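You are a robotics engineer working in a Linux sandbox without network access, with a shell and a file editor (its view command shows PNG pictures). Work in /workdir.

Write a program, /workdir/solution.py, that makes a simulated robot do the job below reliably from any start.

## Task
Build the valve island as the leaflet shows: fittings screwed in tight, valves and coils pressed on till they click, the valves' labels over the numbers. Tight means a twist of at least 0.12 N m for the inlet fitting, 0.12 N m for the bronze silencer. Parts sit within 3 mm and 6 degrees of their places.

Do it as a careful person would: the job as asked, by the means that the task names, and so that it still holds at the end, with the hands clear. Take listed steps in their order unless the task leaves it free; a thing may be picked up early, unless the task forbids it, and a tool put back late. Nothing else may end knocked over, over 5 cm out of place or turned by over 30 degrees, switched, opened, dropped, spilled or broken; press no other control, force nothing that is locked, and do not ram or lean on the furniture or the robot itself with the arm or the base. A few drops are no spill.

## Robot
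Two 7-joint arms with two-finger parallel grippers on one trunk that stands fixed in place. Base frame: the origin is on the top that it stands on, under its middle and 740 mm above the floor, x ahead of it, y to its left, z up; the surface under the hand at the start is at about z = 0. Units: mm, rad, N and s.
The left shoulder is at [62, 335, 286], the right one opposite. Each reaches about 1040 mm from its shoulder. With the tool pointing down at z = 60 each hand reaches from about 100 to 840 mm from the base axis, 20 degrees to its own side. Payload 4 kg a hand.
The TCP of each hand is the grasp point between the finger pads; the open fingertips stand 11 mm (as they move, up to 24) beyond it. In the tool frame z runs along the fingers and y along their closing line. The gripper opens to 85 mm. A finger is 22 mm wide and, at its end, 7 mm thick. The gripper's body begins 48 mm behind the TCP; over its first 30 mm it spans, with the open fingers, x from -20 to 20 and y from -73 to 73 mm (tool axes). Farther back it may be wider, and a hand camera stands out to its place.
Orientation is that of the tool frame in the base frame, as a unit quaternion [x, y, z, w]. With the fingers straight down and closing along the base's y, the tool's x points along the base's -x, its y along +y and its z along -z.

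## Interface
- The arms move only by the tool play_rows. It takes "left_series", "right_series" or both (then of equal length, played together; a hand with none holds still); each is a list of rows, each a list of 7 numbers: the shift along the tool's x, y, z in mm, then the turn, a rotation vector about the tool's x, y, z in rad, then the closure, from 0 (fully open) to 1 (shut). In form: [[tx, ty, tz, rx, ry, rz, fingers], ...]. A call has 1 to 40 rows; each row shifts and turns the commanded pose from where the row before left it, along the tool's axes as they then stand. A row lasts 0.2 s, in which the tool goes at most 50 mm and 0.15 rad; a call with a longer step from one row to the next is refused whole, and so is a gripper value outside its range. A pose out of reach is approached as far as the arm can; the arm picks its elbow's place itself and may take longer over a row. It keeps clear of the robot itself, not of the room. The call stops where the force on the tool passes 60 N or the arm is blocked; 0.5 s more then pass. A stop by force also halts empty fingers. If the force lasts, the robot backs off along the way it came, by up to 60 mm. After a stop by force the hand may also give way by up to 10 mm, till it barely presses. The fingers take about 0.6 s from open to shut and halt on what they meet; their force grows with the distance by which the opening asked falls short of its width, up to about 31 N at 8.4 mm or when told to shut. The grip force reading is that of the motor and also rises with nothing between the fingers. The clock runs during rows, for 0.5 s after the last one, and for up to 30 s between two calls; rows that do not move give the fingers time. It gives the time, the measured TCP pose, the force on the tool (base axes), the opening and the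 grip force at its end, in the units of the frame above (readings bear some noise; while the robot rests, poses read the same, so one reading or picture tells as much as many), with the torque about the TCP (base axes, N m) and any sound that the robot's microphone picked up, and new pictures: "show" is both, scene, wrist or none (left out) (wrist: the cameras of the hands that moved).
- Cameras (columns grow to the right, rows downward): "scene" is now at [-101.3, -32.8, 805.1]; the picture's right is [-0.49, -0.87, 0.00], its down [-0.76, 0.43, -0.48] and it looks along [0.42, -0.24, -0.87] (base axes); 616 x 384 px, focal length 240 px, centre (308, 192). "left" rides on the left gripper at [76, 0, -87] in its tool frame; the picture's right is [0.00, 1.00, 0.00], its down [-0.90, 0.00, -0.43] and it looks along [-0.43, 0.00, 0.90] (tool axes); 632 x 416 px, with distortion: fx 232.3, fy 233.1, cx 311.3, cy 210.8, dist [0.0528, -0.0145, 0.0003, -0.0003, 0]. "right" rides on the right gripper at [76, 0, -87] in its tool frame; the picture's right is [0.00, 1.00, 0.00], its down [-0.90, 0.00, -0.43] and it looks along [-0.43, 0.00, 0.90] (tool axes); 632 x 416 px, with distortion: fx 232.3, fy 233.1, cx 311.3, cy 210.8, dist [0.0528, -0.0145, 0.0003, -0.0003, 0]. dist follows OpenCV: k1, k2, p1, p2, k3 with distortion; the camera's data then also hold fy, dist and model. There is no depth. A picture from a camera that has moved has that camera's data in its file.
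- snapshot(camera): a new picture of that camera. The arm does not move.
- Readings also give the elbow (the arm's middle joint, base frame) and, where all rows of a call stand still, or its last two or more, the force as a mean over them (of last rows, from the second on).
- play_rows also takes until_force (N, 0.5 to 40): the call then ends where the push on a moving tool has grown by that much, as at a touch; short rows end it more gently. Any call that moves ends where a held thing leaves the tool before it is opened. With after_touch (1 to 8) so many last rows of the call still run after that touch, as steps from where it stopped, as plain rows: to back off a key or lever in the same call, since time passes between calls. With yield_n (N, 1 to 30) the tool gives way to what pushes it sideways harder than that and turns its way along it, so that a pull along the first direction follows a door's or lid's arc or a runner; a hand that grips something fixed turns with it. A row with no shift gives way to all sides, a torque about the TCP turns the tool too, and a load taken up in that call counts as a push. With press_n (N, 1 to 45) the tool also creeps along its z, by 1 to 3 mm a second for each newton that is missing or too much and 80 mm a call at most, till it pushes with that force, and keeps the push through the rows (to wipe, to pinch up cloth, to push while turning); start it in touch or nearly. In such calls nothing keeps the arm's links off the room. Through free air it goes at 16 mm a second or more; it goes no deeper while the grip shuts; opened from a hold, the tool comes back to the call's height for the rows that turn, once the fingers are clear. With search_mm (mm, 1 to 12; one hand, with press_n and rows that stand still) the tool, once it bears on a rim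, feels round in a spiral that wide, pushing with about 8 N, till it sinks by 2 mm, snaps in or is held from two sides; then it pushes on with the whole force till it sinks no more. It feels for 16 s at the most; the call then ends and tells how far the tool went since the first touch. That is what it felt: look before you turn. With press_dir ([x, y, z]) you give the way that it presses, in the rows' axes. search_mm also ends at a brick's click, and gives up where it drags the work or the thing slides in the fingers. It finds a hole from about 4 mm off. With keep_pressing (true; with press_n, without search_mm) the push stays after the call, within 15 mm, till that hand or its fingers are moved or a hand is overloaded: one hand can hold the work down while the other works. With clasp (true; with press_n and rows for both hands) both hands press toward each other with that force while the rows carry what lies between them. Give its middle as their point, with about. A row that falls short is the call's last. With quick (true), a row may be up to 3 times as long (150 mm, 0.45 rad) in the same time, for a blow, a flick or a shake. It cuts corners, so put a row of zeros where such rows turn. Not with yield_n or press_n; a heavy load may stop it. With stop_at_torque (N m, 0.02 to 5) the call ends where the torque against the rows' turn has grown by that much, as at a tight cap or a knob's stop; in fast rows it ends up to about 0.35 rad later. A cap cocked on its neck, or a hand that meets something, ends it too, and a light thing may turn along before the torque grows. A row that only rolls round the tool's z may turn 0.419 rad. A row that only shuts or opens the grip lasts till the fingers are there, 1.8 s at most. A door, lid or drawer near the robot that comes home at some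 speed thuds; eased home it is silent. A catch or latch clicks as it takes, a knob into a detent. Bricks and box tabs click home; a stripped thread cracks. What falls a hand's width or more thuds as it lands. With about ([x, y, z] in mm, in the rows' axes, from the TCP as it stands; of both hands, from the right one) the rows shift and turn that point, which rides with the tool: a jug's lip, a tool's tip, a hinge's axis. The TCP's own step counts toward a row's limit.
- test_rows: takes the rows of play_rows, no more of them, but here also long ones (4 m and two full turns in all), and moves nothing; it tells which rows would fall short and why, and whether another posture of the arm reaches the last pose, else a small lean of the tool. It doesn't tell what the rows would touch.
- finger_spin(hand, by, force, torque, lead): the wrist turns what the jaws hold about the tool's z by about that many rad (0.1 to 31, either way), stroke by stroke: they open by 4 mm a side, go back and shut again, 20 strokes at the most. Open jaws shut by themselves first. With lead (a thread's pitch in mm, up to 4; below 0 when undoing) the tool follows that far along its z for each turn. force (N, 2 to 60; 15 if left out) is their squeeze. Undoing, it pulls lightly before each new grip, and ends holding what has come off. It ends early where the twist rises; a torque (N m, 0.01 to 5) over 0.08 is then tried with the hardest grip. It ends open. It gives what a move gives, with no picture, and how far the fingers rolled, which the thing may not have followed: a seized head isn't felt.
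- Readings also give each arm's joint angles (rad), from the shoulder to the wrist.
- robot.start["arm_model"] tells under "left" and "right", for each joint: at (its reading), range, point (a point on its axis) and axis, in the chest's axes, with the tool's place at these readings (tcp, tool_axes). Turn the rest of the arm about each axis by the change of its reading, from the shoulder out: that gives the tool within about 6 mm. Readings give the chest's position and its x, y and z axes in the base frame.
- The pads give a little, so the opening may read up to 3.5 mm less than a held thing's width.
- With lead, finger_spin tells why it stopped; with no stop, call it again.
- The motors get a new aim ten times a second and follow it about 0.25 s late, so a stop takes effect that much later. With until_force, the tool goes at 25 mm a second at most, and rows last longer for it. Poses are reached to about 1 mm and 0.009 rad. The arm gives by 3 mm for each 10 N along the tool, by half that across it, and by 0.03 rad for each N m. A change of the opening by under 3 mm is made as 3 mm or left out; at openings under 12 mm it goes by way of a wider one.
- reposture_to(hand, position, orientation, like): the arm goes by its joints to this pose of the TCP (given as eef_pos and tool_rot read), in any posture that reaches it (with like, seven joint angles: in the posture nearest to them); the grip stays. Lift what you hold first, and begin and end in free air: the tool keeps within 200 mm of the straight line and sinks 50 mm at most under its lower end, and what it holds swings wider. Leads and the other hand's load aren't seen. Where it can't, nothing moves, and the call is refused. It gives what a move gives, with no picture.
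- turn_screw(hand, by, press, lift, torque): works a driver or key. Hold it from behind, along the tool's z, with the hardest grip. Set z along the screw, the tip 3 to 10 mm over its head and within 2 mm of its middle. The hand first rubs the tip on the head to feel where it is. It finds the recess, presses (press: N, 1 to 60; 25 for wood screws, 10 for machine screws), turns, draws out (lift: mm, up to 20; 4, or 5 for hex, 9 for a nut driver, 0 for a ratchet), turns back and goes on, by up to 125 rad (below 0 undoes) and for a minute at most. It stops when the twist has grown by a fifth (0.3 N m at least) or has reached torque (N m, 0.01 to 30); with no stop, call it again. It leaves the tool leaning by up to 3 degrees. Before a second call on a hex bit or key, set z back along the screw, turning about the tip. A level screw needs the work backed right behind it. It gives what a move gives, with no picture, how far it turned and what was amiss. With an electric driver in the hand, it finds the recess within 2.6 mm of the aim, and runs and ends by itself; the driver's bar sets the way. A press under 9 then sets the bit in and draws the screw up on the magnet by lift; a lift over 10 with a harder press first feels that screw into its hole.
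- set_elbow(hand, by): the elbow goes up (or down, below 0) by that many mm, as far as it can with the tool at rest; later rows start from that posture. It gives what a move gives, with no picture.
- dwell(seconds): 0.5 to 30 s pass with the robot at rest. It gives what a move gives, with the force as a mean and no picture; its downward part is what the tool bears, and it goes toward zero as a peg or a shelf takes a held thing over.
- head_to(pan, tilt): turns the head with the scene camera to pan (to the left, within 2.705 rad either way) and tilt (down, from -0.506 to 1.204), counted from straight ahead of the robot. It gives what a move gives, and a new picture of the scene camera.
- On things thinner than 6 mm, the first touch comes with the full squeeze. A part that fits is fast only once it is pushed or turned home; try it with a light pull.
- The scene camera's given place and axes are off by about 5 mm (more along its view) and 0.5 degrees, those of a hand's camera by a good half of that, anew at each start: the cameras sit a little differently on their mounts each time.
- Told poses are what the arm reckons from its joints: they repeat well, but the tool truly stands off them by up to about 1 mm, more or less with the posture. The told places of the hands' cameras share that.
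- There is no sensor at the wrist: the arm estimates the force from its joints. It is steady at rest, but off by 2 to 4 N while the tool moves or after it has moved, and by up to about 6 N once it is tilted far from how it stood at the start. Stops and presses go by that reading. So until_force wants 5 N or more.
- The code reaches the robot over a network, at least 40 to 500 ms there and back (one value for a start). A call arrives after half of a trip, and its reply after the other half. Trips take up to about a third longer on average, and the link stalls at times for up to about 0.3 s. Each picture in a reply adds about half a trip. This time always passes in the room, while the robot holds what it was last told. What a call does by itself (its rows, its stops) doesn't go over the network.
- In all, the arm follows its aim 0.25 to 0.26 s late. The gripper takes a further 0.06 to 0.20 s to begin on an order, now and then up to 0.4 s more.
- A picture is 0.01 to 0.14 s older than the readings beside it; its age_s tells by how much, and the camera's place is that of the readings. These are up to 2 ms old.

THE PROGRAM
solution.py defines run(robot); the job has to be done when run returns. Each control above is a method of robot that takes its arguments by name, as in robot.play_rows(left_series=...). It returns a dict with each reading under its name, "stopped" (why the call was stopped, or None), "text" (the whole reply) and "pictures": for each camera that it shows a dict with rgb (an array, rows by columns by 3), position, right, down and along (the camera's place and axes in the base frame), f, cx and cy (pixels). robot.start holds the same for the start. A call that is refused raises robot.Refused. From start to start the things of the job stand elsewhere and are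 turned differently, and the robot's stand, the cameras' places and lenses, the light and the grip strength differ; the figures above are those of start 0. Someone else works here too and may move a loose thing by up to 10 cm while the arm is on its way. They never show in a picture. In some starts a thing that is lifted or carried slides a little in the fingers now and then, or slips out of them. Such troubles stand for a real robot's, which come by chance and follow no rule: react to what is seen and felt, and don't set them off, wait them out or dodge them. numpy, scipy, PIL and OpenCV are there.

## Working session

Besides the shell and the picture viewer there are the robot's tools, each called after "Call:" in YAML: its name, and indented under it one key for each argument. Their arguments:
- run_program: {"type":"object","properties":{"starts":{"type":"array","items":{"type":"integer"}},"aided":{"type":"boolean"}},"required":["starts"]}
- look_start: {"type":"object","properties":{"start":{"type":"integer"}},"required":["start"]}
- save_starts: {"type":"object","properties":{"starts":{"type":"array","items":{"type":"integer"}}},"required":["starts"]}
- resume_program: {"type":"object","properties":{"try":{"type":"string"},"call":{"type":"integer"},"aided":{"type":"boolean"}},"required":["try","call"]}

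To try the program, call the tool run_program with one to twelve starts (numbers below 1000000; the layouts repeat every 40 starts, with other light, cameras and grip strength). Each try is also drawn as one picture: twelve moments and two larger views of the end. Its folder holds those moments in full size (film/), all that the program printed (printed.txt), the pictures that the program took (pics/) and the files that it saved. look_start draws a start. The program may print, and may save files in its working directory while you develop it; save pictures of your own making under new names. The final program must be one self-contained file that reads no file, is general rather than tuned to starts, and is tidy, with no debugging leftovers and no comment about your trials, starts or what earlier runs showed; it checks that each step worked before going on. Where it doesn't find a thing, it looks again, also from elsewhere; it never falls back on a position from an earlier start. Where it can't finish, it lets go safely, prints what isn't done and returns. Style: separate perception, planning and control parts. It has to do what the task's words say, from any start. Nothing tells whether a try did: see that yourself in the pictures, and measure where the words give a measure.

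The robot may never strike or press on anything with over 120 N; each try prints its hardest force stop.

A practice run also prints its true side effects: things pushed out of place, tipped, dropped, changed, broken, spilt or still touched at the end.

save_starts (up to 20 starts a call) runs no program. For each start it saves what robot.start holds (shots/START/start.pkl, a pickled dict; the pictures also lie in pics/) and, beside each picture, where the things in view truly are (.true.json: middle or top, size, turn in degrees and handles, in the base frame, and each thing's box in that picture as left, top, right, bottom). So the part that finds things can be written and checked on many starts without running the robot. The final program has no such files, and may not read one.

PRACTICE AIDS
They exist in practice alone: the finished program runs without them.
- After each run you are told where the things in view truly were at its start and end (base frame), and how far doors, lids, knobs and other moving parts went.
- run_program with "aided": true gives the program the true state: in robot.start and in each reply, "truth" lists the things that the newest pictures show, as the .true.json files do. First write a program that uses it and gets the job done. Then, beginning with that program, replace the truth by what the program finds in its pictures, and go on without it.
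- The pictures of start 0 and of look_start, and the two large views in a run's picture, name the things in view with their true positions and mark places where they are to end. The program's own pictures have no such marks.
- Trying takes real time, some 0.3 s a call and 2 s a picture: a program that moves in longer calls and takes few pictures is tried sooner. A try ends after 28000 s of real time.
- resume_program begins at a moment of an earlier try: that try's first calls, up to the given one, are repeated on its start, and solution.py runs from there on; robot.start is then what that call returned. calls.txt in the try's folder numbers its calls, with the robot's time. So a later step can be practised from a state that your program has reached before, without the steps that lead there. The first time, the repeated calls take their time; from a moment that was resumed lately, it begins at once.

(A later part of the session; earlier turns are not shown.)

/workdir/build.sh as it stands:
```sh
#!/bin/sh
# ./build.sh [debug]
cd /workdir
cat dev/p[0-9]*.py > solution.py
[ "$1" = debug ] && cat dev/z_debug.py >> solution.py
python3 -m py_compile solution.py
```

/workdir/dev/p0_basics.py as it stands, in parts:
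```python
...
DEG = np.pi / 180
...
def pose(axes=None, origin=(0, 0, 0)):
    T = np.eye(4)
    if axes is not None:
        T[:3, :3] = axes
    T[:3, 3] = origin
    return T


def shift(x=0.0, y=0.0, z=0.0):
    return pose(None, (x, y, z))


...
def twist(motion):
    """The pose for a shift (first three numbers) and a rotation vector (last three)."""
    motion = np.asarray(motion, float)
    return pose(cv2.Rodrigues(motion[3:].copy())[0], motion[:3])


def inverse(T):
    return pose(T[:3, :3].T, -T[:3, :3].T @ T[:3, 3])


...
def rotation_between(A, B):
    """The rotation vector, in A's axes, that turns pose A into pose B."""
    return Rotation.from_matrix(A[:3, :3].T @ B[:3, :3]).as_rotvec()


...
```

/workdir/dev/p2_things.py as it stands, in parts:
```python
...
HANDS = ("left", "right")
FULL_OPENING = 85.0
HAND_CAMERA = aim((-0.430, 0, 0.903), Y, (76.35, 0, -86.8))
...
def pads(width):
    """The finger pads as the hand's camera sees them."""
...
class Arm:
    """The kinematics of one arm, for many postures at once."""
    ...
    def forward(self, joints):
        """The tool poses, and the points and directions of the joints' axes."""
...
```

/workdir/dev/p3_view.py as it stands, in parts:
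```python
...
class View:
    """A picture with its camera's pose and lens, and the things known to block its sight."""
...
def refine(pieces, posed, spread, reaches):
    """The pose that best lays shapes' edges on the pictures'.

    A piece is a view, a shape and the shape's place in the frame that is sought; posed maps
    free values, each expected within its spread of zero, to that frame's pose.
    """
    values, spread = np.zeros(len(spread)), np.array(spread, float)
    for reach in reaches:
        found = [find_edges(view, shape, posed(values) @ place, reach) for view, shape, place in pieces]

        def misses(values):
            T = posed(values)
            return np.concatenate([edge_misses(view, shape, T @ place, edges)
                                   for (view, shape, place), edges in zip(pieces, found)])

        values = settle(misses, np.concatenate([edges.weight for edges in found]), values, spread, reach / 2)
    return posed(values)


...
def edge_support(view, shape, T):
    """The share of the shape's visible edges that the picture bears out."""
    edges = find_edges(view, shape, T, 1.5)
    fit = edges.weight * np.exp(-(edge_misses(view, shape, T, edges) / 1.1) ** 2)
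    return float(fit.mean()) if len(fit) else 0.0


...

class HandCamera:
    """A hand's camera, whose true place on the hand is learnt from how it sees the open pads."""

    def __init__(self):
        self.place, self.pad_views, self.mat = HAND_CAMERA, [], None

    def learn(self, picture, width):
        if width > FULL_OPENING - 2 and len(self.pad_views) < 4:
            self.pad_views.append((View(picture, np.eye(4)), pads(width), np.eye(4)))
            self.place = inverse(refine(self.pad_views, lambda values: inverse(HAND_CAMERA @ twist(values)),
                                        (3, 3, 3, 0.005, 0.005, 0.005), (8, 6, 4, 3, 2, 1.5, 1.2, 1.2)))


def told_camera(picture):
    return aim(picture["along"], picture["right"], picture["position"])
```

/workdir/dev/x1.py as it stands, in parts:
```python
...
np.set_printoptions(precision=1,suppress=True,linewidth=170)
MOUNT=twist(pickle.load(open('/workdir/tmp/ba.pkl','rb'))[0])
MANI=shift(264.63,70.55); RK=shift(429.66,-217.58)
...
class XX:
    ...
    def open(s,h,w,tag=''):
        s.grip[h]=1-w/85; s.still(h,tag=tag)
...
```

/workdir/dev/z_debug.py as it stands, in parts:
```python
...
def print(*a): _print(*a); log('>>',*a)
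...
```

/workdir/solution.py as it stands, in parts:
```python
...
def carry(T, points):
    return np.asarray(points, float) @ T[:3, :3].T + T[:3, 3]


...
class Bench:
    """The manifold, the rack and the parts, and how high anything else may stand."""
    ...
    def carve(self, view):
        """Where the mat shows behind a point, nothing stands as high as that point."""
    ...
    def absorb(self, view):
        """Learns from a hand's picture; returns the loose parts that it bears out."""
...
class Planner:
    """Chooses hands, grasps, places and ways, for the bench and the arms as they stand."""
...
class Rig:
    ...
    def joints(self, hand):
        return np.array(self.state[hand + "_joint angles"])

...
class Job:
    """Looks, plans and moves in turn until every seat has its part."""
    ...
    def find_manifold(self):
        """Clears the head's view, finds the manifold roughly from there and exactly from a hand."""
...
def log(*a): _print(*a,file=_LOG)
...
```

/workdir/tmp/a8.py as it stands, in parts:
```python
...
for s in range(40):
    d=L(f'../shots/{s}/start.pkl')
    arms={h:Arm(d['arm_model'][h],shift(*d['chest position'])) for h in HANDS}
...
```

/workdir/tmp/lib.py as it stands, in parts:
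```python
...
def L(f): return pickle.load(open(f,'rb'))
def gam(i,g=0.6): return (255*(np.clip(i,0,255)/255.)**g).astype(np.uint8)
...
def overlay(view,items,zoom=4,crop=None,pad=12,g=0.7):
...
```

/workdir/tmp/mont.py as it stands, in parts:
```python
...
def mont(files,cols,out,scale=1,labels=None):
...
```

```bash
cd /workdir; cut -c1-230 runs/016_start2/log.txt | grep -v 'Could not look' | tail -32; ls runs/016_start2 | head -20; tail -5 runs/016_start2/calls.txt | cut -c1-400
```

```text
    found [] doubted [('yellow valve', [438.0, -83.0]), ('silencer', [385.0, -137.0]), ('coil', [419.0, -241.0]), ('green valve', [117.0, 25.0]), ('coil', [332.0, 25.0]), ('coil', [190.0, -32.0]), ('coil', [436.0, -256.0]), ('coil
  396 1243 repo l [ 185.9 -156.6  115.7] w 84.8 F [-0.2, 1.7, -0.4]
  397 view l [ 251.2 -119.1  201.4] cpu 326
    found [] doubted [('coil', [169.0, -87.0]), ('coil', [260.0, -256.0]), ('green valve', [117.0, 25.0]), ('coil', [116.0, -81.0])]
  398 1249 repo l [ 90.3  24.7 116.5] w 84.8 F [2.0, -1.6, 0.3]
  399 view l [190.5  24.9 171.1] cpu 327
    forget coil [168.6 -86.9  11. ]
    forget coil [115.7 -81.2  11. ]
    found [('coil', 'u', [128.0, -87.0])] doubted []
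  400 1255 repo l [236.1 -23.7 115.8] w 84.8 F [-0.6, 0.5, -1.8]
  401 view l [301.8 -61.  201.3] cpu 330
    found [('coil', 'u', [170.0, -89.0]), ('coil', 'u', [339.0, 25.0])] doubted [('green valve', [115.0, 24.0]), ('coil', [332.0, 25.0]), ('coil', [191.0, -31.0])]
TAKE silencer [ 395.1 -155.4   13.9] z[-0.49, 0.86, -0.12] x30 left tool [ 379.6 -127.8   27.8] z[0.26, -0.46, -0.85] x119 -> upright [265. 315.   0.] label inf cpu 333
  402 1263 repo l [362.8 -97.4 172.3] w 84.8 F [-0.9, -1.8, 0.3]
  403 1264 play l [362.7 -97.6  82.7] w 84.8 F [1.0, -0.9, 0.0]
  404 1266 play l [363.  -97.7  82.9] w 39.2 F [0.8, -0.9, -0.2]
  405 view l [309.4  -2.5 115.8] cpu 333
    forget coil [ 260.3 -255.7   11. ]
    found [('yellow valve', 'l', [433.0, -80.0])] doubted [('yellow valve', [438.0, -83.0]), ('coil', [419.0, -241.0]), ('coil', [436.0, -256.0])]
  406 1270 play l [ 368.9 -112.2   54.5] w 39.2 F [0.9, 0.7, -1.2]
  407 1272 play l [ 377.4 -126.7   27.5] w 39.2 F [0.4, -1.4, -1.5] {'until_force': 9}
  408 1273 play l [ 377.2 -127.    27.8] w 22.8 F [0.1, -1.5, -1.1]
  409 1275 play l [ 377.9 -126.4   93. ] w 22.8 F [0.9, -1.5, -3.7]
>> Setback: reposture_to was refused: it found no way there; nothing moved
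    forget silencer [ 383.5 -136.5   74.5]
  410 1277 play l [ 377.7 -126.7   92.8] w 34.4 F [0.7, -1.8, -3.5]
  411 1279 play l [ 377.3 -126.4  152.5] w 34.4 F [0.3, -1.0, -2.4]
  412 1283 repo l [478.  296.8 282.2] w 34.4 F [2.1, -0.5, -1.6]
  413 1288 repo l [108.  523.8 360.1] w 34.4 F [2.5, 0.4, -1.1]
  414 1290 repo l [  3.4 656.1 360.2] w 34.4 F [1.6, -1.6, -2.0]
>> Not done: silencer 1, silencer 2, red valve at station 1, white valve at station 2, blue valve at station 3, yellow valve at station 4, green valve at station 5, orange valve at station 6, rear coil at station 1, front coil at 
END cpu 335
calls.txt
film
film.png
log.txt
pics
printed.txt
solution.py
v0009.pkl
v0011.pkl
v0013.pkl
v0015.pkl
v0017.pkl
v0020.pkl
v0023.pkl
v0025.pkl
v0028.pkl
v0032.pkl
v0035.pkl
v0037.pkl
v0039.pkl
410 1276.9 s play_rows
411 1278.6 s play_rows
412 1283.2 s reposture_to
413 1287.6 s reposture_to
414 1289.8 s reposture_to
```

```bash
cd /workdir; ls runs/016_start2/film runs/016_start2/pics | head -30; ls runs/016_start2/pics | wc -l; du -sh runs/016_start2; df -h /workdir | tail -1; grep -v 'Could not' runs/016_start2/printed.txt | cut -c1-200 | head -30
```

```text
runs/016_start2/film:
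00_0s.png
01_34s.png
02_75s.png
03_116s.png
04_178s.png
05_261s.png
06_325s.png
07_552s.png
08_767s.png
09_974s.png
10_1157s.png
11_1290s.png

runs/016_start2/pics:
000_left.json
000_left.png
000_right.json
000_right.png
000_scene.json
000_scene.png
007_scene.json
007_scene.png
013_right.json
013_right.png
016_right.json
016_right.png
019_right.json
019_right.png
022_right.json
266
111M	runs/016_start2
/dev/vda        252G  1.9G   80G   3% /
The inlet fitting is fitted.
Setback: the right hand fell short: out of reach
Setback: the silencer is not where it was
Setback: no way found
Setback: no way to park the left arm
Setback: no way found
Setback: no way to park the left arm
Setback: no way found
Setback: no way to park the left arm
Setback: reposture_to was refused: it found no way there; nothing moved
Not done: silencer 1, silencer 2, red valve at station 1, white valve at station 2, blue valve at station 3, yellow valve at station 4, green valve at station 5, orange valve at station 6, rear coil a
```

```bash
cd /workdir; cut -c1-200 runs/016_start2/log.txt | grep -v 'Could not look' | grep -v 'found \[' | grep -v forget | sed -n 205,260p
```

```text
  183 588 repo r [316.3 -76.9 359.7] w 33.2 F [0.0, -0.3, -0.7]
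  184 591 repo r [265.6 224.   99.2] w 33.2 F [-1.0, 0.5, -0.1]
  185 593 play r [265.9 224.5  99.5] w 39.2 F [-1.0, 0.6, -0.1]
  186 view r [342.4 225.2 187.4] cpu 63
  187 595 play r [267.1 224.5  66.8] w 39.2 F [-0.6, 0.3, -1.2]
  188 598 play r [266.2 224.1  34.5] w 39.2 F [-1.4, 0.8, 0.2] {'until_force': 9}
  189 599 play r [266.3 224.3  34.9] w 22.8 F [-1.3, 0.7, 0.4]
  190 601 play r [267.3 224.8  98.9] w 22.8 F [-0.7, 0.5, -0.8]
  191 605 repo r [ 289.4 -174.   122.2] w 22.8 F [-0.2, 0.1, -1.1]
  192 view r [ 252.2 -239.9  210.7] cpu 64
    in hand [ 1.8 -0.  -2.1] [ 0.  -3.   0.1] paint 0.67 edge 0.61 share 0.83
    place off [0.2 0.8 0. ]
  193 610 repo r [133.2 166.5  97.1] w 22.8 F [-0.3, -0.4, 0.5]
  194 view r [169.3 104.8 189. ] cpu 65
    in hand [ 0.8 -0.1 -1.1] [ 0.1 -0.9 -0. ] paint 0.58 edge 0.60 share 0.83
    place off [0. 0. 0.]
PUT silencer [135. 165.   0.] z[0.0, 0.0, 1.0] x-60 tool [133.4 167.7  31.4] z[0.03, -0.06, -1.0] x-60 None
  195 613 play r [133.7 168.1  84.8] w 22.8 F [-1.2, 0.0, 0.4]
  196 615 play r [133.3 168.1  54.5] w 22.8 F [-1.8, -4.5, 18.1]
>> Setback: the right hand fell short: out of reach
  197 617 play r [133.2 167.8  54.6] w 34.4 F [-1.5, 0.3, 0.3]
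  198 618 play r [133.2 167.4 105.7] w 34.4 F [-0.5, 1.3, -0.6]
  199 620 play r [133.3 167.3 195.7] w 34.4 F [-0.7, 0.0, 0.0]
  200 622 repo r [254.8 -40.4 212.6] w 34.4 F [-0.9, 2.3, 0.1]
  201 624 play r [254.7 -40.3 212.5] w 84.8 F [-1.5, 1.9, -0.1]
  202 view r [ 255.6 -116.7  300.4] cpu 66
  203 628 repo r [197.7 110.8 211.1] w 84.8 F [0.1, 0.5, -0.6]
  204 view r [236.4  44.9 299. ] cpu 67
  205 632 repo r [267.8 -90.1 211.6] w 84.8 F [0.3, 1.1, -0.1]
  206 view r [ 306.5 -156.1  299.4] cpu 69
  207 635 repo r [267.5  10.4 211.7] w 84.8 F [-1.1, -0.2, -0.4]
  208 view r [306.2 -55.5 299.6] cpu 70
  209 642 repo r [135.2   4.7 172.4] w 84.8 F [-1.0, 0.1, -1.1]
  210 view r [248.2   5.3 200.7] cpu 71
  211 647 repo r [ 259.3 -132.6  211.7] w 84.8 F [0.3, 0.3, 0.1]
  212 view r [325.5 -93.9 299.4] cpu 73
  213 651 repo r [269.6  67.7 211.1] w 84.8 F [-0.2, 0.0, -0.4]
  214 view r [335.8 106.4 298.8] cpu 74
  215 655 repo r [ 69.   75.2 171.7] w 84.8 F [-3.3, 0.2, 1.3]
  216 view r [166.3 132.5 200.1] cpu 75
  217 660 repo r [ 289.8 -172.   212.2] w 84.8 F [-1.0, -0.4, -1.0]
  218 view r [ 355.4 -133.6  300.5] cpu 76
  219 665 repo r [188.9 284.9 197.5] w 84.8 F [-1.6, 0.6, -1.4]
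  220 view r [290.8 285.2 254. ] cpu 77
  221 670 repo r [179.8  97.9 211.8] w 84.8 F [-1.8, 0.1, -0.8]
  222 view r [245.8 136.5 299.7] cpu 78
  223 674 repo r [249.4  77.6 212.1] w 84.8 F [-2.0, 1.3, 0.9]
  224 view r [315.4 116.3 299.9] cpu 79
  225 677 repo r [ 99.1  82.1 197.6] w 84.8 F [-1.1, 0.2, -0.5]
  226 view r [187.  133.6 254.1] cpu 80
  227 681 repo r [280.2 117.  211.3] w 84.8 F [-1.3, 1.0, -0.7]
  228 view r [345.9 155.5 299.5] cpu 82
  229 684 repo r [159.   31.8 197.8] w 84.8 F [-1.5, 0.6, 0.3]
  230 view r [247.   83.1 254.2] cpu 83
  231 688 repo r [115.7 -45.3 172.4] w 84.8 F [-2.4, 1.7, -1.3]
  232 view r [228.7 -44.5 200.7] cpu 84
```

```bash
cd /workdir; cat tmp/mont.py; ls runs/016_start2/v03[6-9]*.pkl runs/016_start2/v04*.pkl | tr '\n' ' '; cat > tmp/b1.py <<'E'
import sys; sys.path.insert(0,'/workdir/tmp')
from lib import *
def V(f):
    d=L(f); d['pic']['rgb']=cv2.imdecode(d['pic']['rgb'],1); return d
fs=sorted(glob.glob('runs/016_start2/v*.pkl'))[-12:]
ims=[]
for f in fs:
    d=V(f); im=gam(d['pic']['rgb'][...,::-1],0.8).copy(); cv2.putText(im,f[-8:-4],(5,25),0,0.9,(0,255,255),2); ims.append(cv2.resize(im,None,fx=0.6,fy=0.6,interpolation=cv2.INTER_AREA))
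cv2.imwrite('tmp/o.png',np.vstack([np.hstack(ims[i:i+4]) for i in range(0,12,4)]))
E
python3 tmp/b1.py
```

```text
import cv2,numpy as np,sys
def mont(files,cols,out,scale=1,labels=None):
    ims=[cv2.imread(f) if isinstance(f,str) else f for f in files]
    if scale!=1: ims=[cv2.resize(i,None,fx=scale,fy=scale,interpolation=cv2.INTER_CUBIC if scale>1 else cv2.INTER_AREA) for i in ims]
    h=max(i.shape[0] for i in ims);w=max(i.shape[1] for i in ims)
    rows=(len(ims)+cols-1)//cols
    M=np.zeros((rows*h,cols*w,3),np.uint8)
    for k,i in enumerate(ims):
        M[k//cols*h:k//cols*h+i.shape[0],k%cols*w:k%cols*w+i.shape[1]]=i
        if labels: cv2.putText(M,str(labels[k]),(k%cols*w+4,k//cols*h+16),0,0.55,(0,255,255),2)
    cv2.imwrite(out,M)
if __name__=='__main__':
    mont(sys.argv[4:],int(sys.argv[2]),sys.argv[1],float(sys.argv[3]),[f.split('/')[-1][:-4] for f in sys.argv[4:]])
runs/016_start2/v0360.pkl runs/016_start2/v0365.pkl runs/016_start2/v0370.pkl runs/016_start2/v0372.pkl runs/016_start2/v0374.pkl runs/016_start2/v0376.pkl runs/016_start2/v0378.pkl runs/016_start2/v0381.pkl runs/016_start2/v0383.pkl runs/016_start2/v0385.pkl runs/016_start2/v0387.pkl runs/016_start2/v0389.pkl runs/016_start2/v0391.pkl runs/016_start2/v0393.pkl runs/016_start2/v0395.pkl runs/016_start2/v0397.pkl runs/016_start2/v0399.pkl runs/016_start2/v0401.pkl runs/016_start2/v0405.pkl 
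```

View /workdir/tmp/o.png

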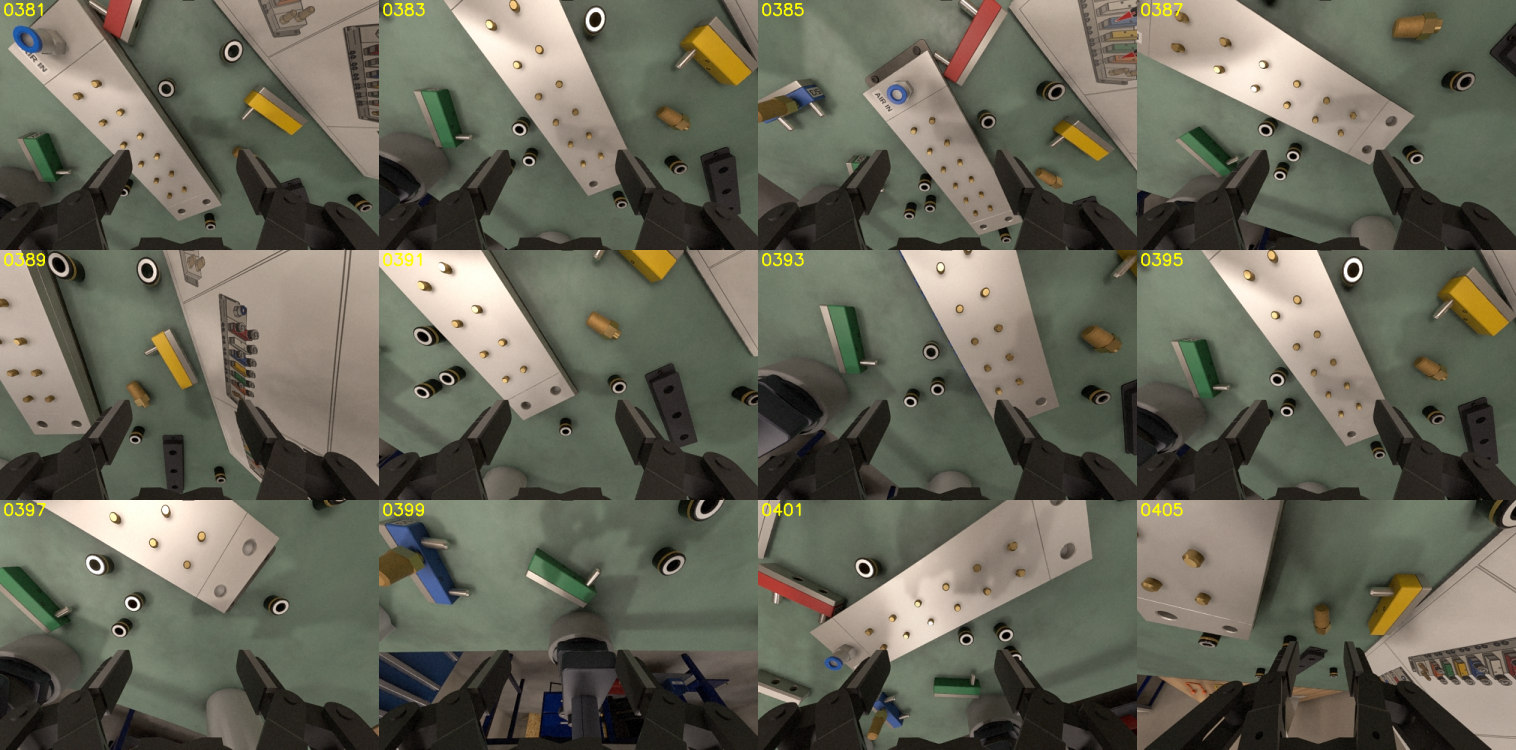

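```bash
cd /workdir; cat >> tmp/lib.py <<'E'
def V(f):
    d=L(f); d['pic']['rgb']=cv2.imdecode(d['pic']['rgb'],1); return d
def arms_of(s):
    st=L(f'/workdir/shots/{s%40}/start.pkl'); chest=pose(np.array(st["chest axes"]).T, st["chest position"])
    return {h:Arm(st['arm_model'][h],chest) for h in HANDS}
E
cat > tmp/b2.py <<'E'
import sys; sys.path.insert(0,'/workdir/tmp')
from lib import *
a=V('runs/016_start2/v0401.pkl'); b=V('runs/016_start2/v0405.pkl')
arm=arms_of(2)['left']
qa,qb=a['joints']['left'],b['joints']['left']; print(qa,qb)
T,P,_=arm.forward(np.linspace(qa,qb,9))
for t,p in zip(T,P): print(t[:3,3].round(),t[:3,2],'wrist',p[5].round(),'elbow',p[3].round())
print(a['ceiling'][90:105,90:135:3])
E
python3 tmp/b2.py; grep -n -i 'leaflet\|card' runs/016_start2/pics/*.json | head -3; python3 -c "
import json;d=json.load(open('shots/2/pics/000_scene.true.json'));print([t['name'] for t in d['things']], d.keys())"
```

```text
[ 1.1   0.46 -0.01  1.96  0.    0.72 -0.59] [ 1.35  0.67  0.63  2.15 -1.94  0.47 -1.18]
[236. -23. 116.] [-0. -0. -1.] wrist [237. -23. 425.] elbow [150. 165. 662.]
[213. -34. 103.] [-0.1  -0.05 -0.99] wrist [245. -17. 410.] elbow [149. 153. 657.]
[201. -50.  94.] [-0.17 -0.13 -0.98] wrist [253. -10. 397.] elbow [147. 141. 652.]
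[201. -69.  88.] [-0.19 -0.22 -0.96] wrist [260.  -1. 385.] elbow [145. 130. 646.]
[215. -88.  84.] [-0.16 -0.31 -0.94] wrist [266.   7. 374.] elbow [142. 119. 640.]
[ 240. -103.   80.] [-0.1  -0.38 -0.92] wrist [271.  16. 364.] elbow [138. 107. 634.]
[ 275. -111.   79.] [-0.   -0.44 -0.9 ] wrist [276.  26. 356.] elbow [134.  96. 628.]
[ 317. -109.   79.] [ 0.12 -0.47 -0.88] wrist [280.  36. 350.] elbow [129.  86. 621.]
[363. -97.  83.] [ 0.26 -0.46 -0.85] wrist [283.  46. 345.] elbow [123.  75. 615.]
[[  0   0   0   0   0   0   0   0   0   0   0   0   0   0   0]
 [  0   0   0   0   0   0   0   0   0   0  50  50   0   0   0]
 [  0   0   0   0   0  50  50  50  50 290  80  80   0   0   0]
 [  0   0  50  50  50 120 290 290 290  80  80  80   0   0   0]
 [ 50  80 290 290 290 290  80  80  80 290   0  80   0   0   0]
 [ 80  80  80 290 290 290 290 290 290  25 290  25   0   0   0]
 [290 290 290 290 290 290 290 290  25  25 290  50   0   0   0]
 [290 290 290 290 290 290 290 290   0   0  50  50   0   0   0]
 [290 290 290 290 290 290 290 290 290   0  50  25   0   0   0]
 [290 290 290 290 290 290 290   0 290 290  25   0   0   0   0]
 [290 290 290 290 290 290 290 290 290 290  25   0   0   0   0]
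 [290 290 290 290 290 290 290 290 290 290   0   0   0   0   0]
 [290 290 290 290 290 290 290 290 290   0   0   0   0   0   0]
 [290 290 290 290 290 290 290 290   0   0   0   0   0   0   0]
 [290 290 290 290 290 290 290   0   0   0   0   0   0   0   0]]
['red valve', 'white valve', 'blue valve', 'yellow valve', 'green valve', 'orange valve', 'solenoid coil', 'solenoid coil', 'solenoid coil', 'solenoid coil', 'solenoid coil', 'solenoid coil', 'solenoid coil', 'solenoid coil', 'solenoid coil', 'inlet fitting'] dict_keys(['time_s', 'things'])
```

```bash
cd /workdir; cut -c1-220 runs/016_start3/log.txt | grep -n 'TAKE\|PUT\|>>\|in hand\|left the' | head -70
```

```text
89:TAKE inlet fitting [ 205.9 -170.    11.5] z[-0.8, 0.61, 0.0] x-127 right tool [ 200.2 -165.6   28.6] z[-0.46, 0.35, -0.82] x-37 -> lying [455.  405.   11.5] label inf cpu 48
95:>> Setback: the inlet fitting is not where it was
138:TAKE inlet fitting [ 205.3 -169.7   11.5] z[-0.8, 0.59, 0.0] x-126 left tool [ 188.9 -157.5   26.7] z[-0.0, 0.0, -1.0] x-36 -> lying [135.  -95.   11.5] label inf cpu 59
148:    in hand [-1.5  0.1  1.1] [-0.   0.9  0.2] paint 0.60 edge 0.50 share 0.76
150:PUT inlet fitting [135.  -95.   11.5] z[0.0, 1.0, 0.0] x-90 tool [135.1 -76.2  27.8] z[0.0, 0.02, -1.0] x-90 None
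157:TAKE inlet fitting [137.1 -95.   11.5] z[0.0, 1.0, 0.0] x180 right tool [137.2 -65.3  29.1] z[-0.0, -0.42, -0.91] x90 -> upright [ 430.  -218.8    4. ] label inf cpu 61
169:>> Setback: reposture_to was refused: it found no way there; nothing moved
188:TAKE inlet fitting [113.5   2.1  11.5] z[0.87, -0.49, 0.0] x61 right tool [139.4 -12.4  29.1] z[-0.37, 0.21, -0.91] x-29 -> upright [ 430.  -218.8    4. ] label inf cpu 65
200:    in hand [-3.  -0.5  2.8] [ 0.1  0.5 -0.5] paint 0.54 edge 0.65 share 0.88
202:PUT inlet fitting [ 430.2 -218.6    4. ] z[0.0, 0.0, 1.0] x90 tool [ 429.8 -199.8   37.7] z[-0.01, -0.9, -0.43] x-91 None
209:TAKE inlet fitting [ 430.3 -217.7    4. ] z[0.0, 0.0, 1.0] x131 right tool [ 430.3 -217.7   38.7] z[0.0, 0.0, -1.0] x-90 -> seat [267.4 214.3  22. ] label inf cpu 68
216:>> Setback: the inlet fitting is not where it was
335:>> Could not look: no way to park the left arm
369:>> Setback: no inlet fitting can be brought to its seat
370:>> Gave up: play_rows was refused: -0.0011764705882353343 is not a number from 0 to 1
371:>> Not done: inlet fitting, silencer 1, silencer 2, red valve at station 1, white valve at station 2, blue valve at station 3, yellow valve at station 4, green valve at station 5, orange valve at station 6, rear coil at 
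```

```bash
cd /workdir
cat > tmp/b3.py <<'E'
import sys; sys.path.insert(0,'/workdir/tmp')
from lib import *
ims=[]
for s in (2,3):
  st=L(f'shots/{s}/start.pkl')
  for h in HANDS:
    ds=[d for d in map(V,sorted(glob.glob(f'runs/016_start{s}/v*.pkl'))) if d['hand']==h and d['width']>83]
    P=inverse(HAND_CAMERA)@inverse(ds[-1]['tool'])@ds[-1]['camera']; print(s,h,'used',P[:3,3],rotation_between(np.eye(4),P)/DEG)
    for pic,w in [(st['pictures'][h],85.2)]+[(d['pic'],d['width']) for d in ds[:5]]:
        c=HandCamera(); c.learn(pic,w); P=inverse(HAND_CAMERA)@c.place; v=View(pic,c.place)
        print('   single',P[:3,3],rotation_between(np.eye(4),P)/DEG,'support %.2f'%edge_support(v,pads(w),np.eye(4)),w)
    d=ds[3]; v=View(d['pic'],inverse(d['tool'])@d['camera']); ims.append(overlay(v,[(pads(d['width']),np.eye(4))],2.4,g=0.5))
mont(ims,2,'tmp/o.png')
E
python3 tmp/b3.py
```

```text
2 left used [-0.34  0.45  1.44] [0.06 0.07 0.02]
   single [-0.07  0.22  1.37] [-0.02 -0.03 -0.01] support 0.37 85.2
   single [-0.35  0.5   1.53] [0.06 0.05 0.07] support 0.40 85.2
   single [0.08 0.2  1.12] [-0.02 -0.07 -0.03] support 0.37 85.2
   single [-0.15  0.28  1.4 ] [-0.01  0.    0.03] support 0.34 85.2
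   single [-0.06  0.25  1.32] [-0.01 -0.05 -0.  ] support 0.34 85.2
   single [0.08 0.19 1.21] [-0.02 -0.09 -0.03] support 0.32 85.2
2 right used [-0.77  0.74 -1.12] [-0.07 -0.02 -0.07]
   single [-0.71  0.82 -1.15] [-0.03 -0.03 -0.02] support 0.57 85.2
   single [-0.75  0.78 -1.17] [-0.05 -0.02 -0.04] support 0.57 85.2
   single [-0.75  0.79 -1.11] [-0.05 -0.03 -0.07] support 0.66 85.2
   single [-0.79  0.78 -1.14] [-0.04 -0.02 -0.07] support 0.64 85.2
   single [-0.69  0.8  -1.19] [-0.05 -0.04 -0.06] support 0.59 85.2
   single [-0.85  0.78 -1.11] [-0.05 -0.01 -0.12] support 0.66 85.2
3 left used [-0.66  1.25  0.05] [ 0.14 -0.15  0.02]
   single [-0.68  1.2   0.21] [ 0.07 -0.09  0.02] support 0.47 85.2
   single [-1.18  0.82 -0.4 ] [-0.01 -0.04 -0.01] support 0.49 85.1
   single [-0.6   1.23  0.52] [ 0.02 -0.1  -0.  ] support 0.52 85.1
   single [-0.63  1.16  0.34] [ 0.06 -0.11  0.01] support 0.45 85.1
   single [-1.09  0.99 -0.28] [ 0.07 -0.05 -0.04] support 0.47 85.1
   single [-0.58  1.25  0.5 ] [ 0.04 -0.11 -0.03] support 0.52 85.1
3 right used [ 1.05  0.52 -0.91] [ 0.23 -0.25 -0.1 ]
   single [ 0.74  0.26 -0.95] [ 0.08 -0.13 -0.14] support 0.60 85.2
   single [ 0.8   0.36 -0.86] [ 0.15 -0.12 -0.08] support 0.59 85.1
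   single [ 0.94  0.25 -0.79] [ 0.08 -0.21 -0.13] support 0.56 85.1
   single [ 0.8   0.17 -0.83] [ 0.02 -0.13 -0.13] support 0.58 85.1
   single [ 0.73  0.28 -0.79] [ 0.06 -0.12 -0.17] support 0.58 85.1
   single [ 0.77  0.24 -0.84] [ 0.06 -0.13 -0.14] support 0.56 85.1
```

View /workdir/tmp/o.png

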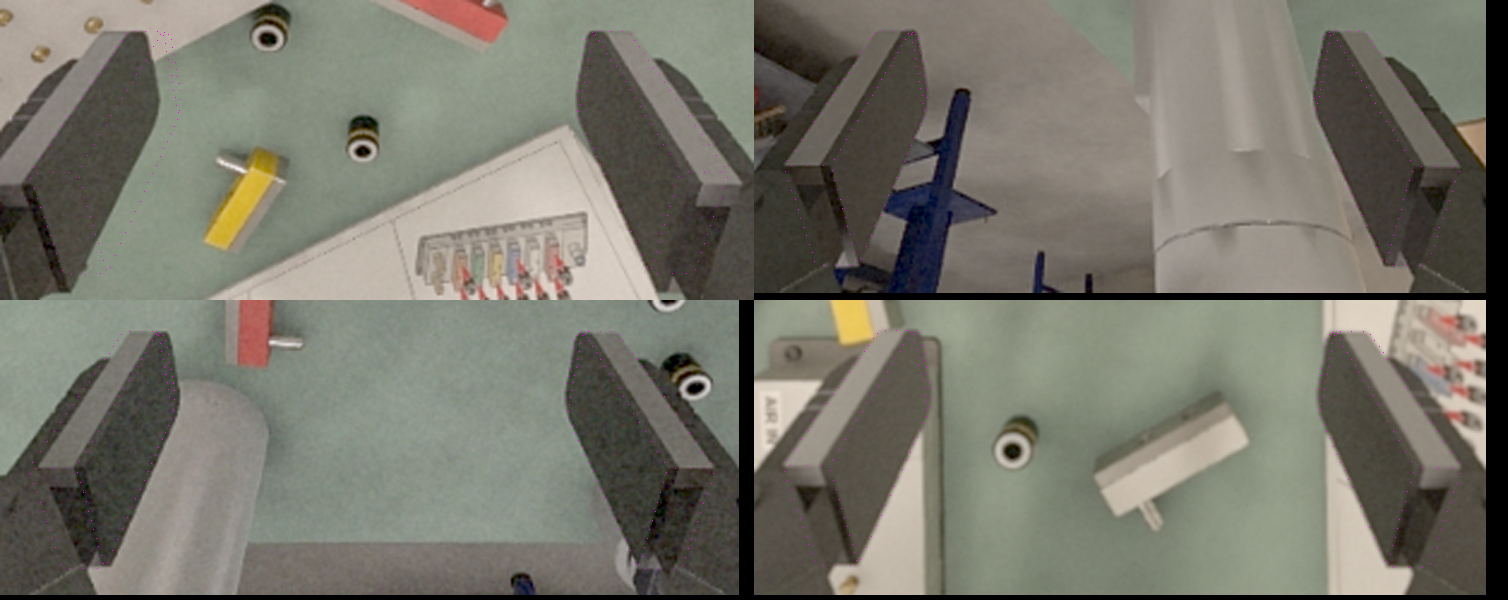

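```bash
cd /workdir; python3 - <<'E'
import re
p='dev/p3_view.py'; s=open(p).read()
a=s.index('class HandCamera'); b=s.index('def told_camera')
s=s[:a]+'''class HandCamera:
    """A hand's camera, whose true place on the hand is learnt from how it sees the open pads."""

    def __init__(self):
        self.place, self.pad_views, self.mat = HAND_CAMERA, [], None

    def learn(self, picture, width):
        if width < FULL_OPENING - 2 or len(self.pad_views) >= 5:
            return
        self.pad_views.append((View(picture, np.eye(4)), pads(width), np.eye(4)))

        def fitted(start, views, reaches):
            return inverse(refine(views, lambda values: inverse(start @ twist(values)),
                                  (3, 3, 3, 0.005, 0.005, 0.005), reaches))

        def support(place):
            return sum(edge_support(view, shape, inverse(place)) for view, shape, _ in self.pad_views)

        starts = [HAND_CAMERA @ shift(*offset) for offset in product((-4, 0, 4), (-4, 0, 4), (-8, -3, 3, 8))]
        places = [fitted(start, self.pad_views[-1:], (8, 5, 3, 2)) for start in starts[:36 * (len(self.pad_views) < 3)]]
        best = max(places + [self.place], key=support)
        self.place = fitted(pose(HAND_CAMERA[:3, :3], best[:3, 3]), self.pad_views, (4, 3, 2, 1.5, 1.2, 1.2))


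'''+s[b:]
open(p,'w').write(s)
E
cat > tmp/b3.py <<'E'
import sys,time; sys.path.insert(0,'/workdir/tmp')
from lib import *
for s in range(40):
  st=L(f'shots/{s}/start.pkl'); o=''
  for h in HANDS:
    t=time.time(); c=HandCamera(); c.learn(st['pictures'][h],85.2); P=inverse(HAND_CAMERA)@c.place; v=View(st['pictures'][h],c.place)
    o+='%s %s %.2f (%.1fs) | '%(P[:3,3].round(1),(rotation_between(np.eye(4),P)/DEG).round(1),edge_support(v,pads(85.2),np.eye(4)),time.time()-t)
  print(s,o)
E
python3 tmp/b3.py
```

```text
0 [ 0.9 -1.8 -2.4] [ 0.1  0.1 -0.1] 0.44 (0.3s) | [ 3.2  0.4 -4. ] [ 0.1 -0.  -0. ] 0.41 (0.4s) | 
1 [-0.5 -0.4 -4. ] [ 0.  -0.  -0.3] 0.58 (0.3s) | [-1.3  0.7 -8.7] [ 0.  0. -0.] 0.63 (0.3s) | 
2 [3.3 3.9 7.7] [-0.  -0.2 -0.2] 0.37 (0.3s) | [-0.7  0.9 -1.2] [-0. -0. -0.] 0.58 (0.3s) | 
3 [-0.9  0.3 -2. ] [-0.  -0.1 -0. ] 0.44 (0.3s) | [ 0.8  0.3 -1. ] [ 0.1 -0.1 -0.1] 0.60 (0.3s) | 
4 [-0.6  2.1  2. ] [0.  0.1 0.1] 0.60 (0.5s) | [ 1.2  1.8 -3.4] [-0.  -0.1 -0. ] 0.60 (0.5s) | 
5 [-3.3 -0.7  3.3] [0.  0.1 0. ] 0.46 (0.6s) | [-0.5  0.9 -7.9] [ 0.1 -0.2 -0.1] 0.62 (0.6s) | 
6 [-3.9 -1.1  6.6] [ 0.1  0.1 -0. ] 0.64 (0.6s) | [ 2.9  1.1 -2.7] [ 0.1 -0.1  0.1] 0.53 (0.6s) | 
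7 [0.1 3.2 1.2] [-0.  0.  0.] 0.59 (0.6s) | [-0.7 -0.9  6.5] [0.1 0.1 0.2] 0.52 (0.6s) | 
8 [-1.   3.1  7.7] [ 0.1  0.  -0. ] 0.62 (0.5s) | [0.7 3.6 1.3] [ 0.1  0.  -0.1] 0.44 (0.5s) | 
9 [ 0.1  2.7 -3.2] [ 0.  -0.1  0. ] 0.48 (0.6s) | [-0.1  0.8  2.5] [-0.1 -0.  -0.1] 0.64 (0.5s) | 
10 [ 0.4 -0.8  2.3] [ 0.1 -0.1 -0.1] 0.55 (0.4s) | [0.7 2.4 2. ] [ 0.  -0.1 -0. ] 0.54 (0.5s) | 
11 [3.3 0.5 2.6] [ 0.   0.1 -0. ] 0.71 (0.6s) | [ 1.3 -0.  -5.9] [0.  0.  0.2] 0.59 (0.6s) | 
12 [-0.2  2.   1.3] [0.  0.  0.3] 0.70 (0.6s) | [ 0.1  1.  -2.8] [-0.  -0.1  0.1] 0.39 (0.6s) | 
13 [0.9 1.2 3.6] [ 0.1 -0.   0. ] 0.53 (0.6s) | [0.5 4.4 7.8] [ 0.   0.1 -0. ] 0.34 (0.6s) | 
14 [ 0.5  1.5 -1.7] [-0.   0.  -0.1] 0.70 (0.6s) | [-2.7  0.4  5. ] [ 0.  -0.  -0.2] 0.54 (0.5s) | 
15 [ 0.7  2.5 -3.5] [ 0.2  0.1 -0.1] 0.67 (0.5s) | [-0.2 -3.6 -1.6] [-0.  -0.   0.2] 0.36 (0.5s) | 
16 [-0.1  3.1 -1.8] [ 0.  -0.   0.1] 0.53 (0.5s) | [-0.6 -0.1 -6.7] [-0.  -0.1 -0. ] 0.40 (0.5s) | 
17 [ 0.8  1.6 -3.8] [0.1 0.  0.2] 0.67 (0.5s) | [ 1.4 -0.6  3.4] [ 0.1 -0.  -0.1] 0.62 (0.5s) | 
18 [2.7 3.  3.5] [ 0.  -0.1  0. ] 0.51 (0.5s) | [ 0.9  1.1 -1.4] [-0.1 -0.   0.1] 0.64 (0.4s) | 
19 [0.4 3.7 3.7] [ 0.1 -0.   0. ] 0.62 (0.4s) | [ 0.6 -2.3  4.5] [ 0.  -0.1  0.2] 0.59 (0.5s) | 
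20 [ 0.2  1.1 -6.7] [ 0.1 -0.1 -0. ] 0.68 (0.4s) | [-2.6  4.1  3. ] [ 0. -0. -0.] 0.63 (0.4s) | 
21 [ 0.4  0.5 -3.4] [ 0.   0.1 -0. ] 0.66 (0.5s) | [0.9 1.3 2.2] [-0.  -0.  -0.2] 0.54 (0.5s) | 
22 [-3.9  1.2  0.6] [ 0.1 -0.1  0. ] 0.66 (0.5s) | [-0.   3.4  2.4] [ 0.  0. -0.] 0.65 (0.5s) | 
23 [-2.9  1.8 -1.8] [0.1 0.1 0.1] 0.55 (0.5s) | [-3.5  0.3  2.3] [-0.  -0.   0.1] 0.64 (0.5s) | 
24 [ 3.   4.5 -0.6] [0.  0.1 0.5] 0.49 (0.5s) | [ 0.7  1.7 -1.4] [ 0.1 -0.2 -0.1] 0.63 (0.5s) | 
25 [ 3.7 -1.3  3.2] [0.1 0.1 0. ] 0.68 (0.5s) | [-0.5  0.6  2.5] [ 0.1 -0.1  0.1] 0.45 (0.5s) | 
26 [ 1.1  0.4 -2.3] [-0.   0.1 -0.1] 0.42 (0.5s) | [ 3.5 -0.3 -2.2] [-0.  -0.1  0. ] 0.40 (0.5s) | 
27 [-0.1 -0.1  7.4] [ 0.  -0.   0.2] 0.52 (0.5s) | [-0.7  0.6 -2.2] [0.  0.  0.2] 0.51 (0.5s) | 
28 [-0.7  2.   1.9] [0.1 0.2 0.2] 0.61 (0.5s) | [ 4.5 -1.4 -1.2] [ 0.1 -0.   0. ] 0.66 (0.5s) | 
29 [1.  1.8 3.2] [ 0.1  0.1 -0.1] 0.37 (0.5s) | [ 0.7 -0.1 -2.9] [0.  0.  0.2] 0.60 (0.5s) | 
30 [ 0.9  0.8 -1.1] [ 0.1 -0.   0.1] 0.62 (0.5s) | [-2.5  3.3 -2.6] [0. 0. 0.] 0.60 (0.5s) | 
31 [ 3.4  3.6 -1.8] [ 0.1  0.1 -0. ] 0.57 (0.5s) | [-0.4  2.3 -3.2] [ 0.  -0.   0.2] 0.47 (0.5s) | 
32 [-0.2  2.5 -2.8] [ 0.1  0.1 -0.1] 0.42 (0.5s) | [-0.5 -0.6 -0.6] [-0.   0.   0.2] 0.60 (0.5s) | 
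33 [ 1.2 -1.6 -2.3] [ 0.1 -0.   0. ] 0.55 (0.5s) | [-3.7  3.3  1.3] [0.  0.1 0.1] 0.48 (0.5s) | 
34 [ 0.2  1.1 -2.5] [ 0.   0.2 -0.1] 0.43 (0.5s) | [ 0.5 -0.7 -1.7] [-0.  -0.1  0.1] 0.62 (0.5s) | 
35 [ 0.1 -1.  -4.5] [0.  0.2 0.2] 0.48 (0.5s) | [-0.8 -0.4 -0.5] [0.  0.1 0.2] 0.46 (0.5s) | 
36 [-0.4 -1.5 -0.5] [-0.1 -0.1 -0.2] 0.58 (0.5s) | [0.4 1.7 2.6] [ 0.1 -0.1 -0. ] 0.46 (0.5s) | 
37 [ 4.6  0.1 -1.1] [0.  0.  0.2] 0.61 (0.4s) | [ 0.3 -0.5 -2.7] [ 0.1 -0.  -0.1] 0.50 (0.3s) | 
38 [ 1.5  0.9 -7. ] [0.  0.1 0.2] 0.64 (0.4s) | [ 1.2  1.6 -7.1] [ 0.  -0.1 -0.2] 0.56 (0.5s) | 
39 [ 0.8 -0.1  1.7] [ 0.1 -0.  -0. ] 0.59 (0.6s) | [ 3.1  1.  -4.3] [ 0.  -0.  -0.1] 0.65 (0.6s) | 
```

```bash
cd /workdir; cat > dev/g1.py <<'E'


def run(robot):
    job = Job(robot)
    Bench.absorb = lambda self, view: self.carve(view) or []
    job.find_manifold()
    M = job.bench.manifold
    known = {}
    def note():
        for t in job.rig.state.get('truth') or []:
            known[(t['name'], tuple(np.round(np.array(t['centre'][:2]) / 8)))] = t
    def look(target, far, hand):
        Planner.effort = lambda self, h, postures: 0.25 * np.abs(postures - self.joints[h]).max(-1) + 9 * (h != hand)
        try:
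            job.bench.absorb(job.look(np.array(target, float), far)); note()
        except Setback as s:
            log('fail', s)
    note()
    for t in robot.start['truth']: known[(t['name'], tuple(np.round(np.array(t['centre'][:2]) / 8)))] = t
    for xy in [(-100, -40), (130, -40), (150, -330), (-80, -330)]:
        look(carry(M, (*xy, 10)), 300, 'right')
    things = list(known.values())
    pick = [t for t in things if 'silencer' in t['name'] or 'inlet' in t['name']] + [t for t in things if 'coil' in t['name']][:2]
    for t in sorted(pick, key=lambda t: t['centre'][1])[:5]:
        look(t['centre'], 185, 'right')
    for xy in [(0, 0), (-100, 280), (130, 280)]:
        look(carry(M, (*xy, 10)), 300, 'left')
    for t in sorted([t for t in known.values() if 'valve' in t['name']], key=lambda t: t['centre'][1])[:6]:
        look(t['centre'], 185, 'left')
    pickle.dump(list(known.values()), open('truth.pkl', 'wb'))
E
./build.sh debug; cat dev/g1.py >> solution.py; python3 -m py_compile solution.py
```

```text
(no output)
```

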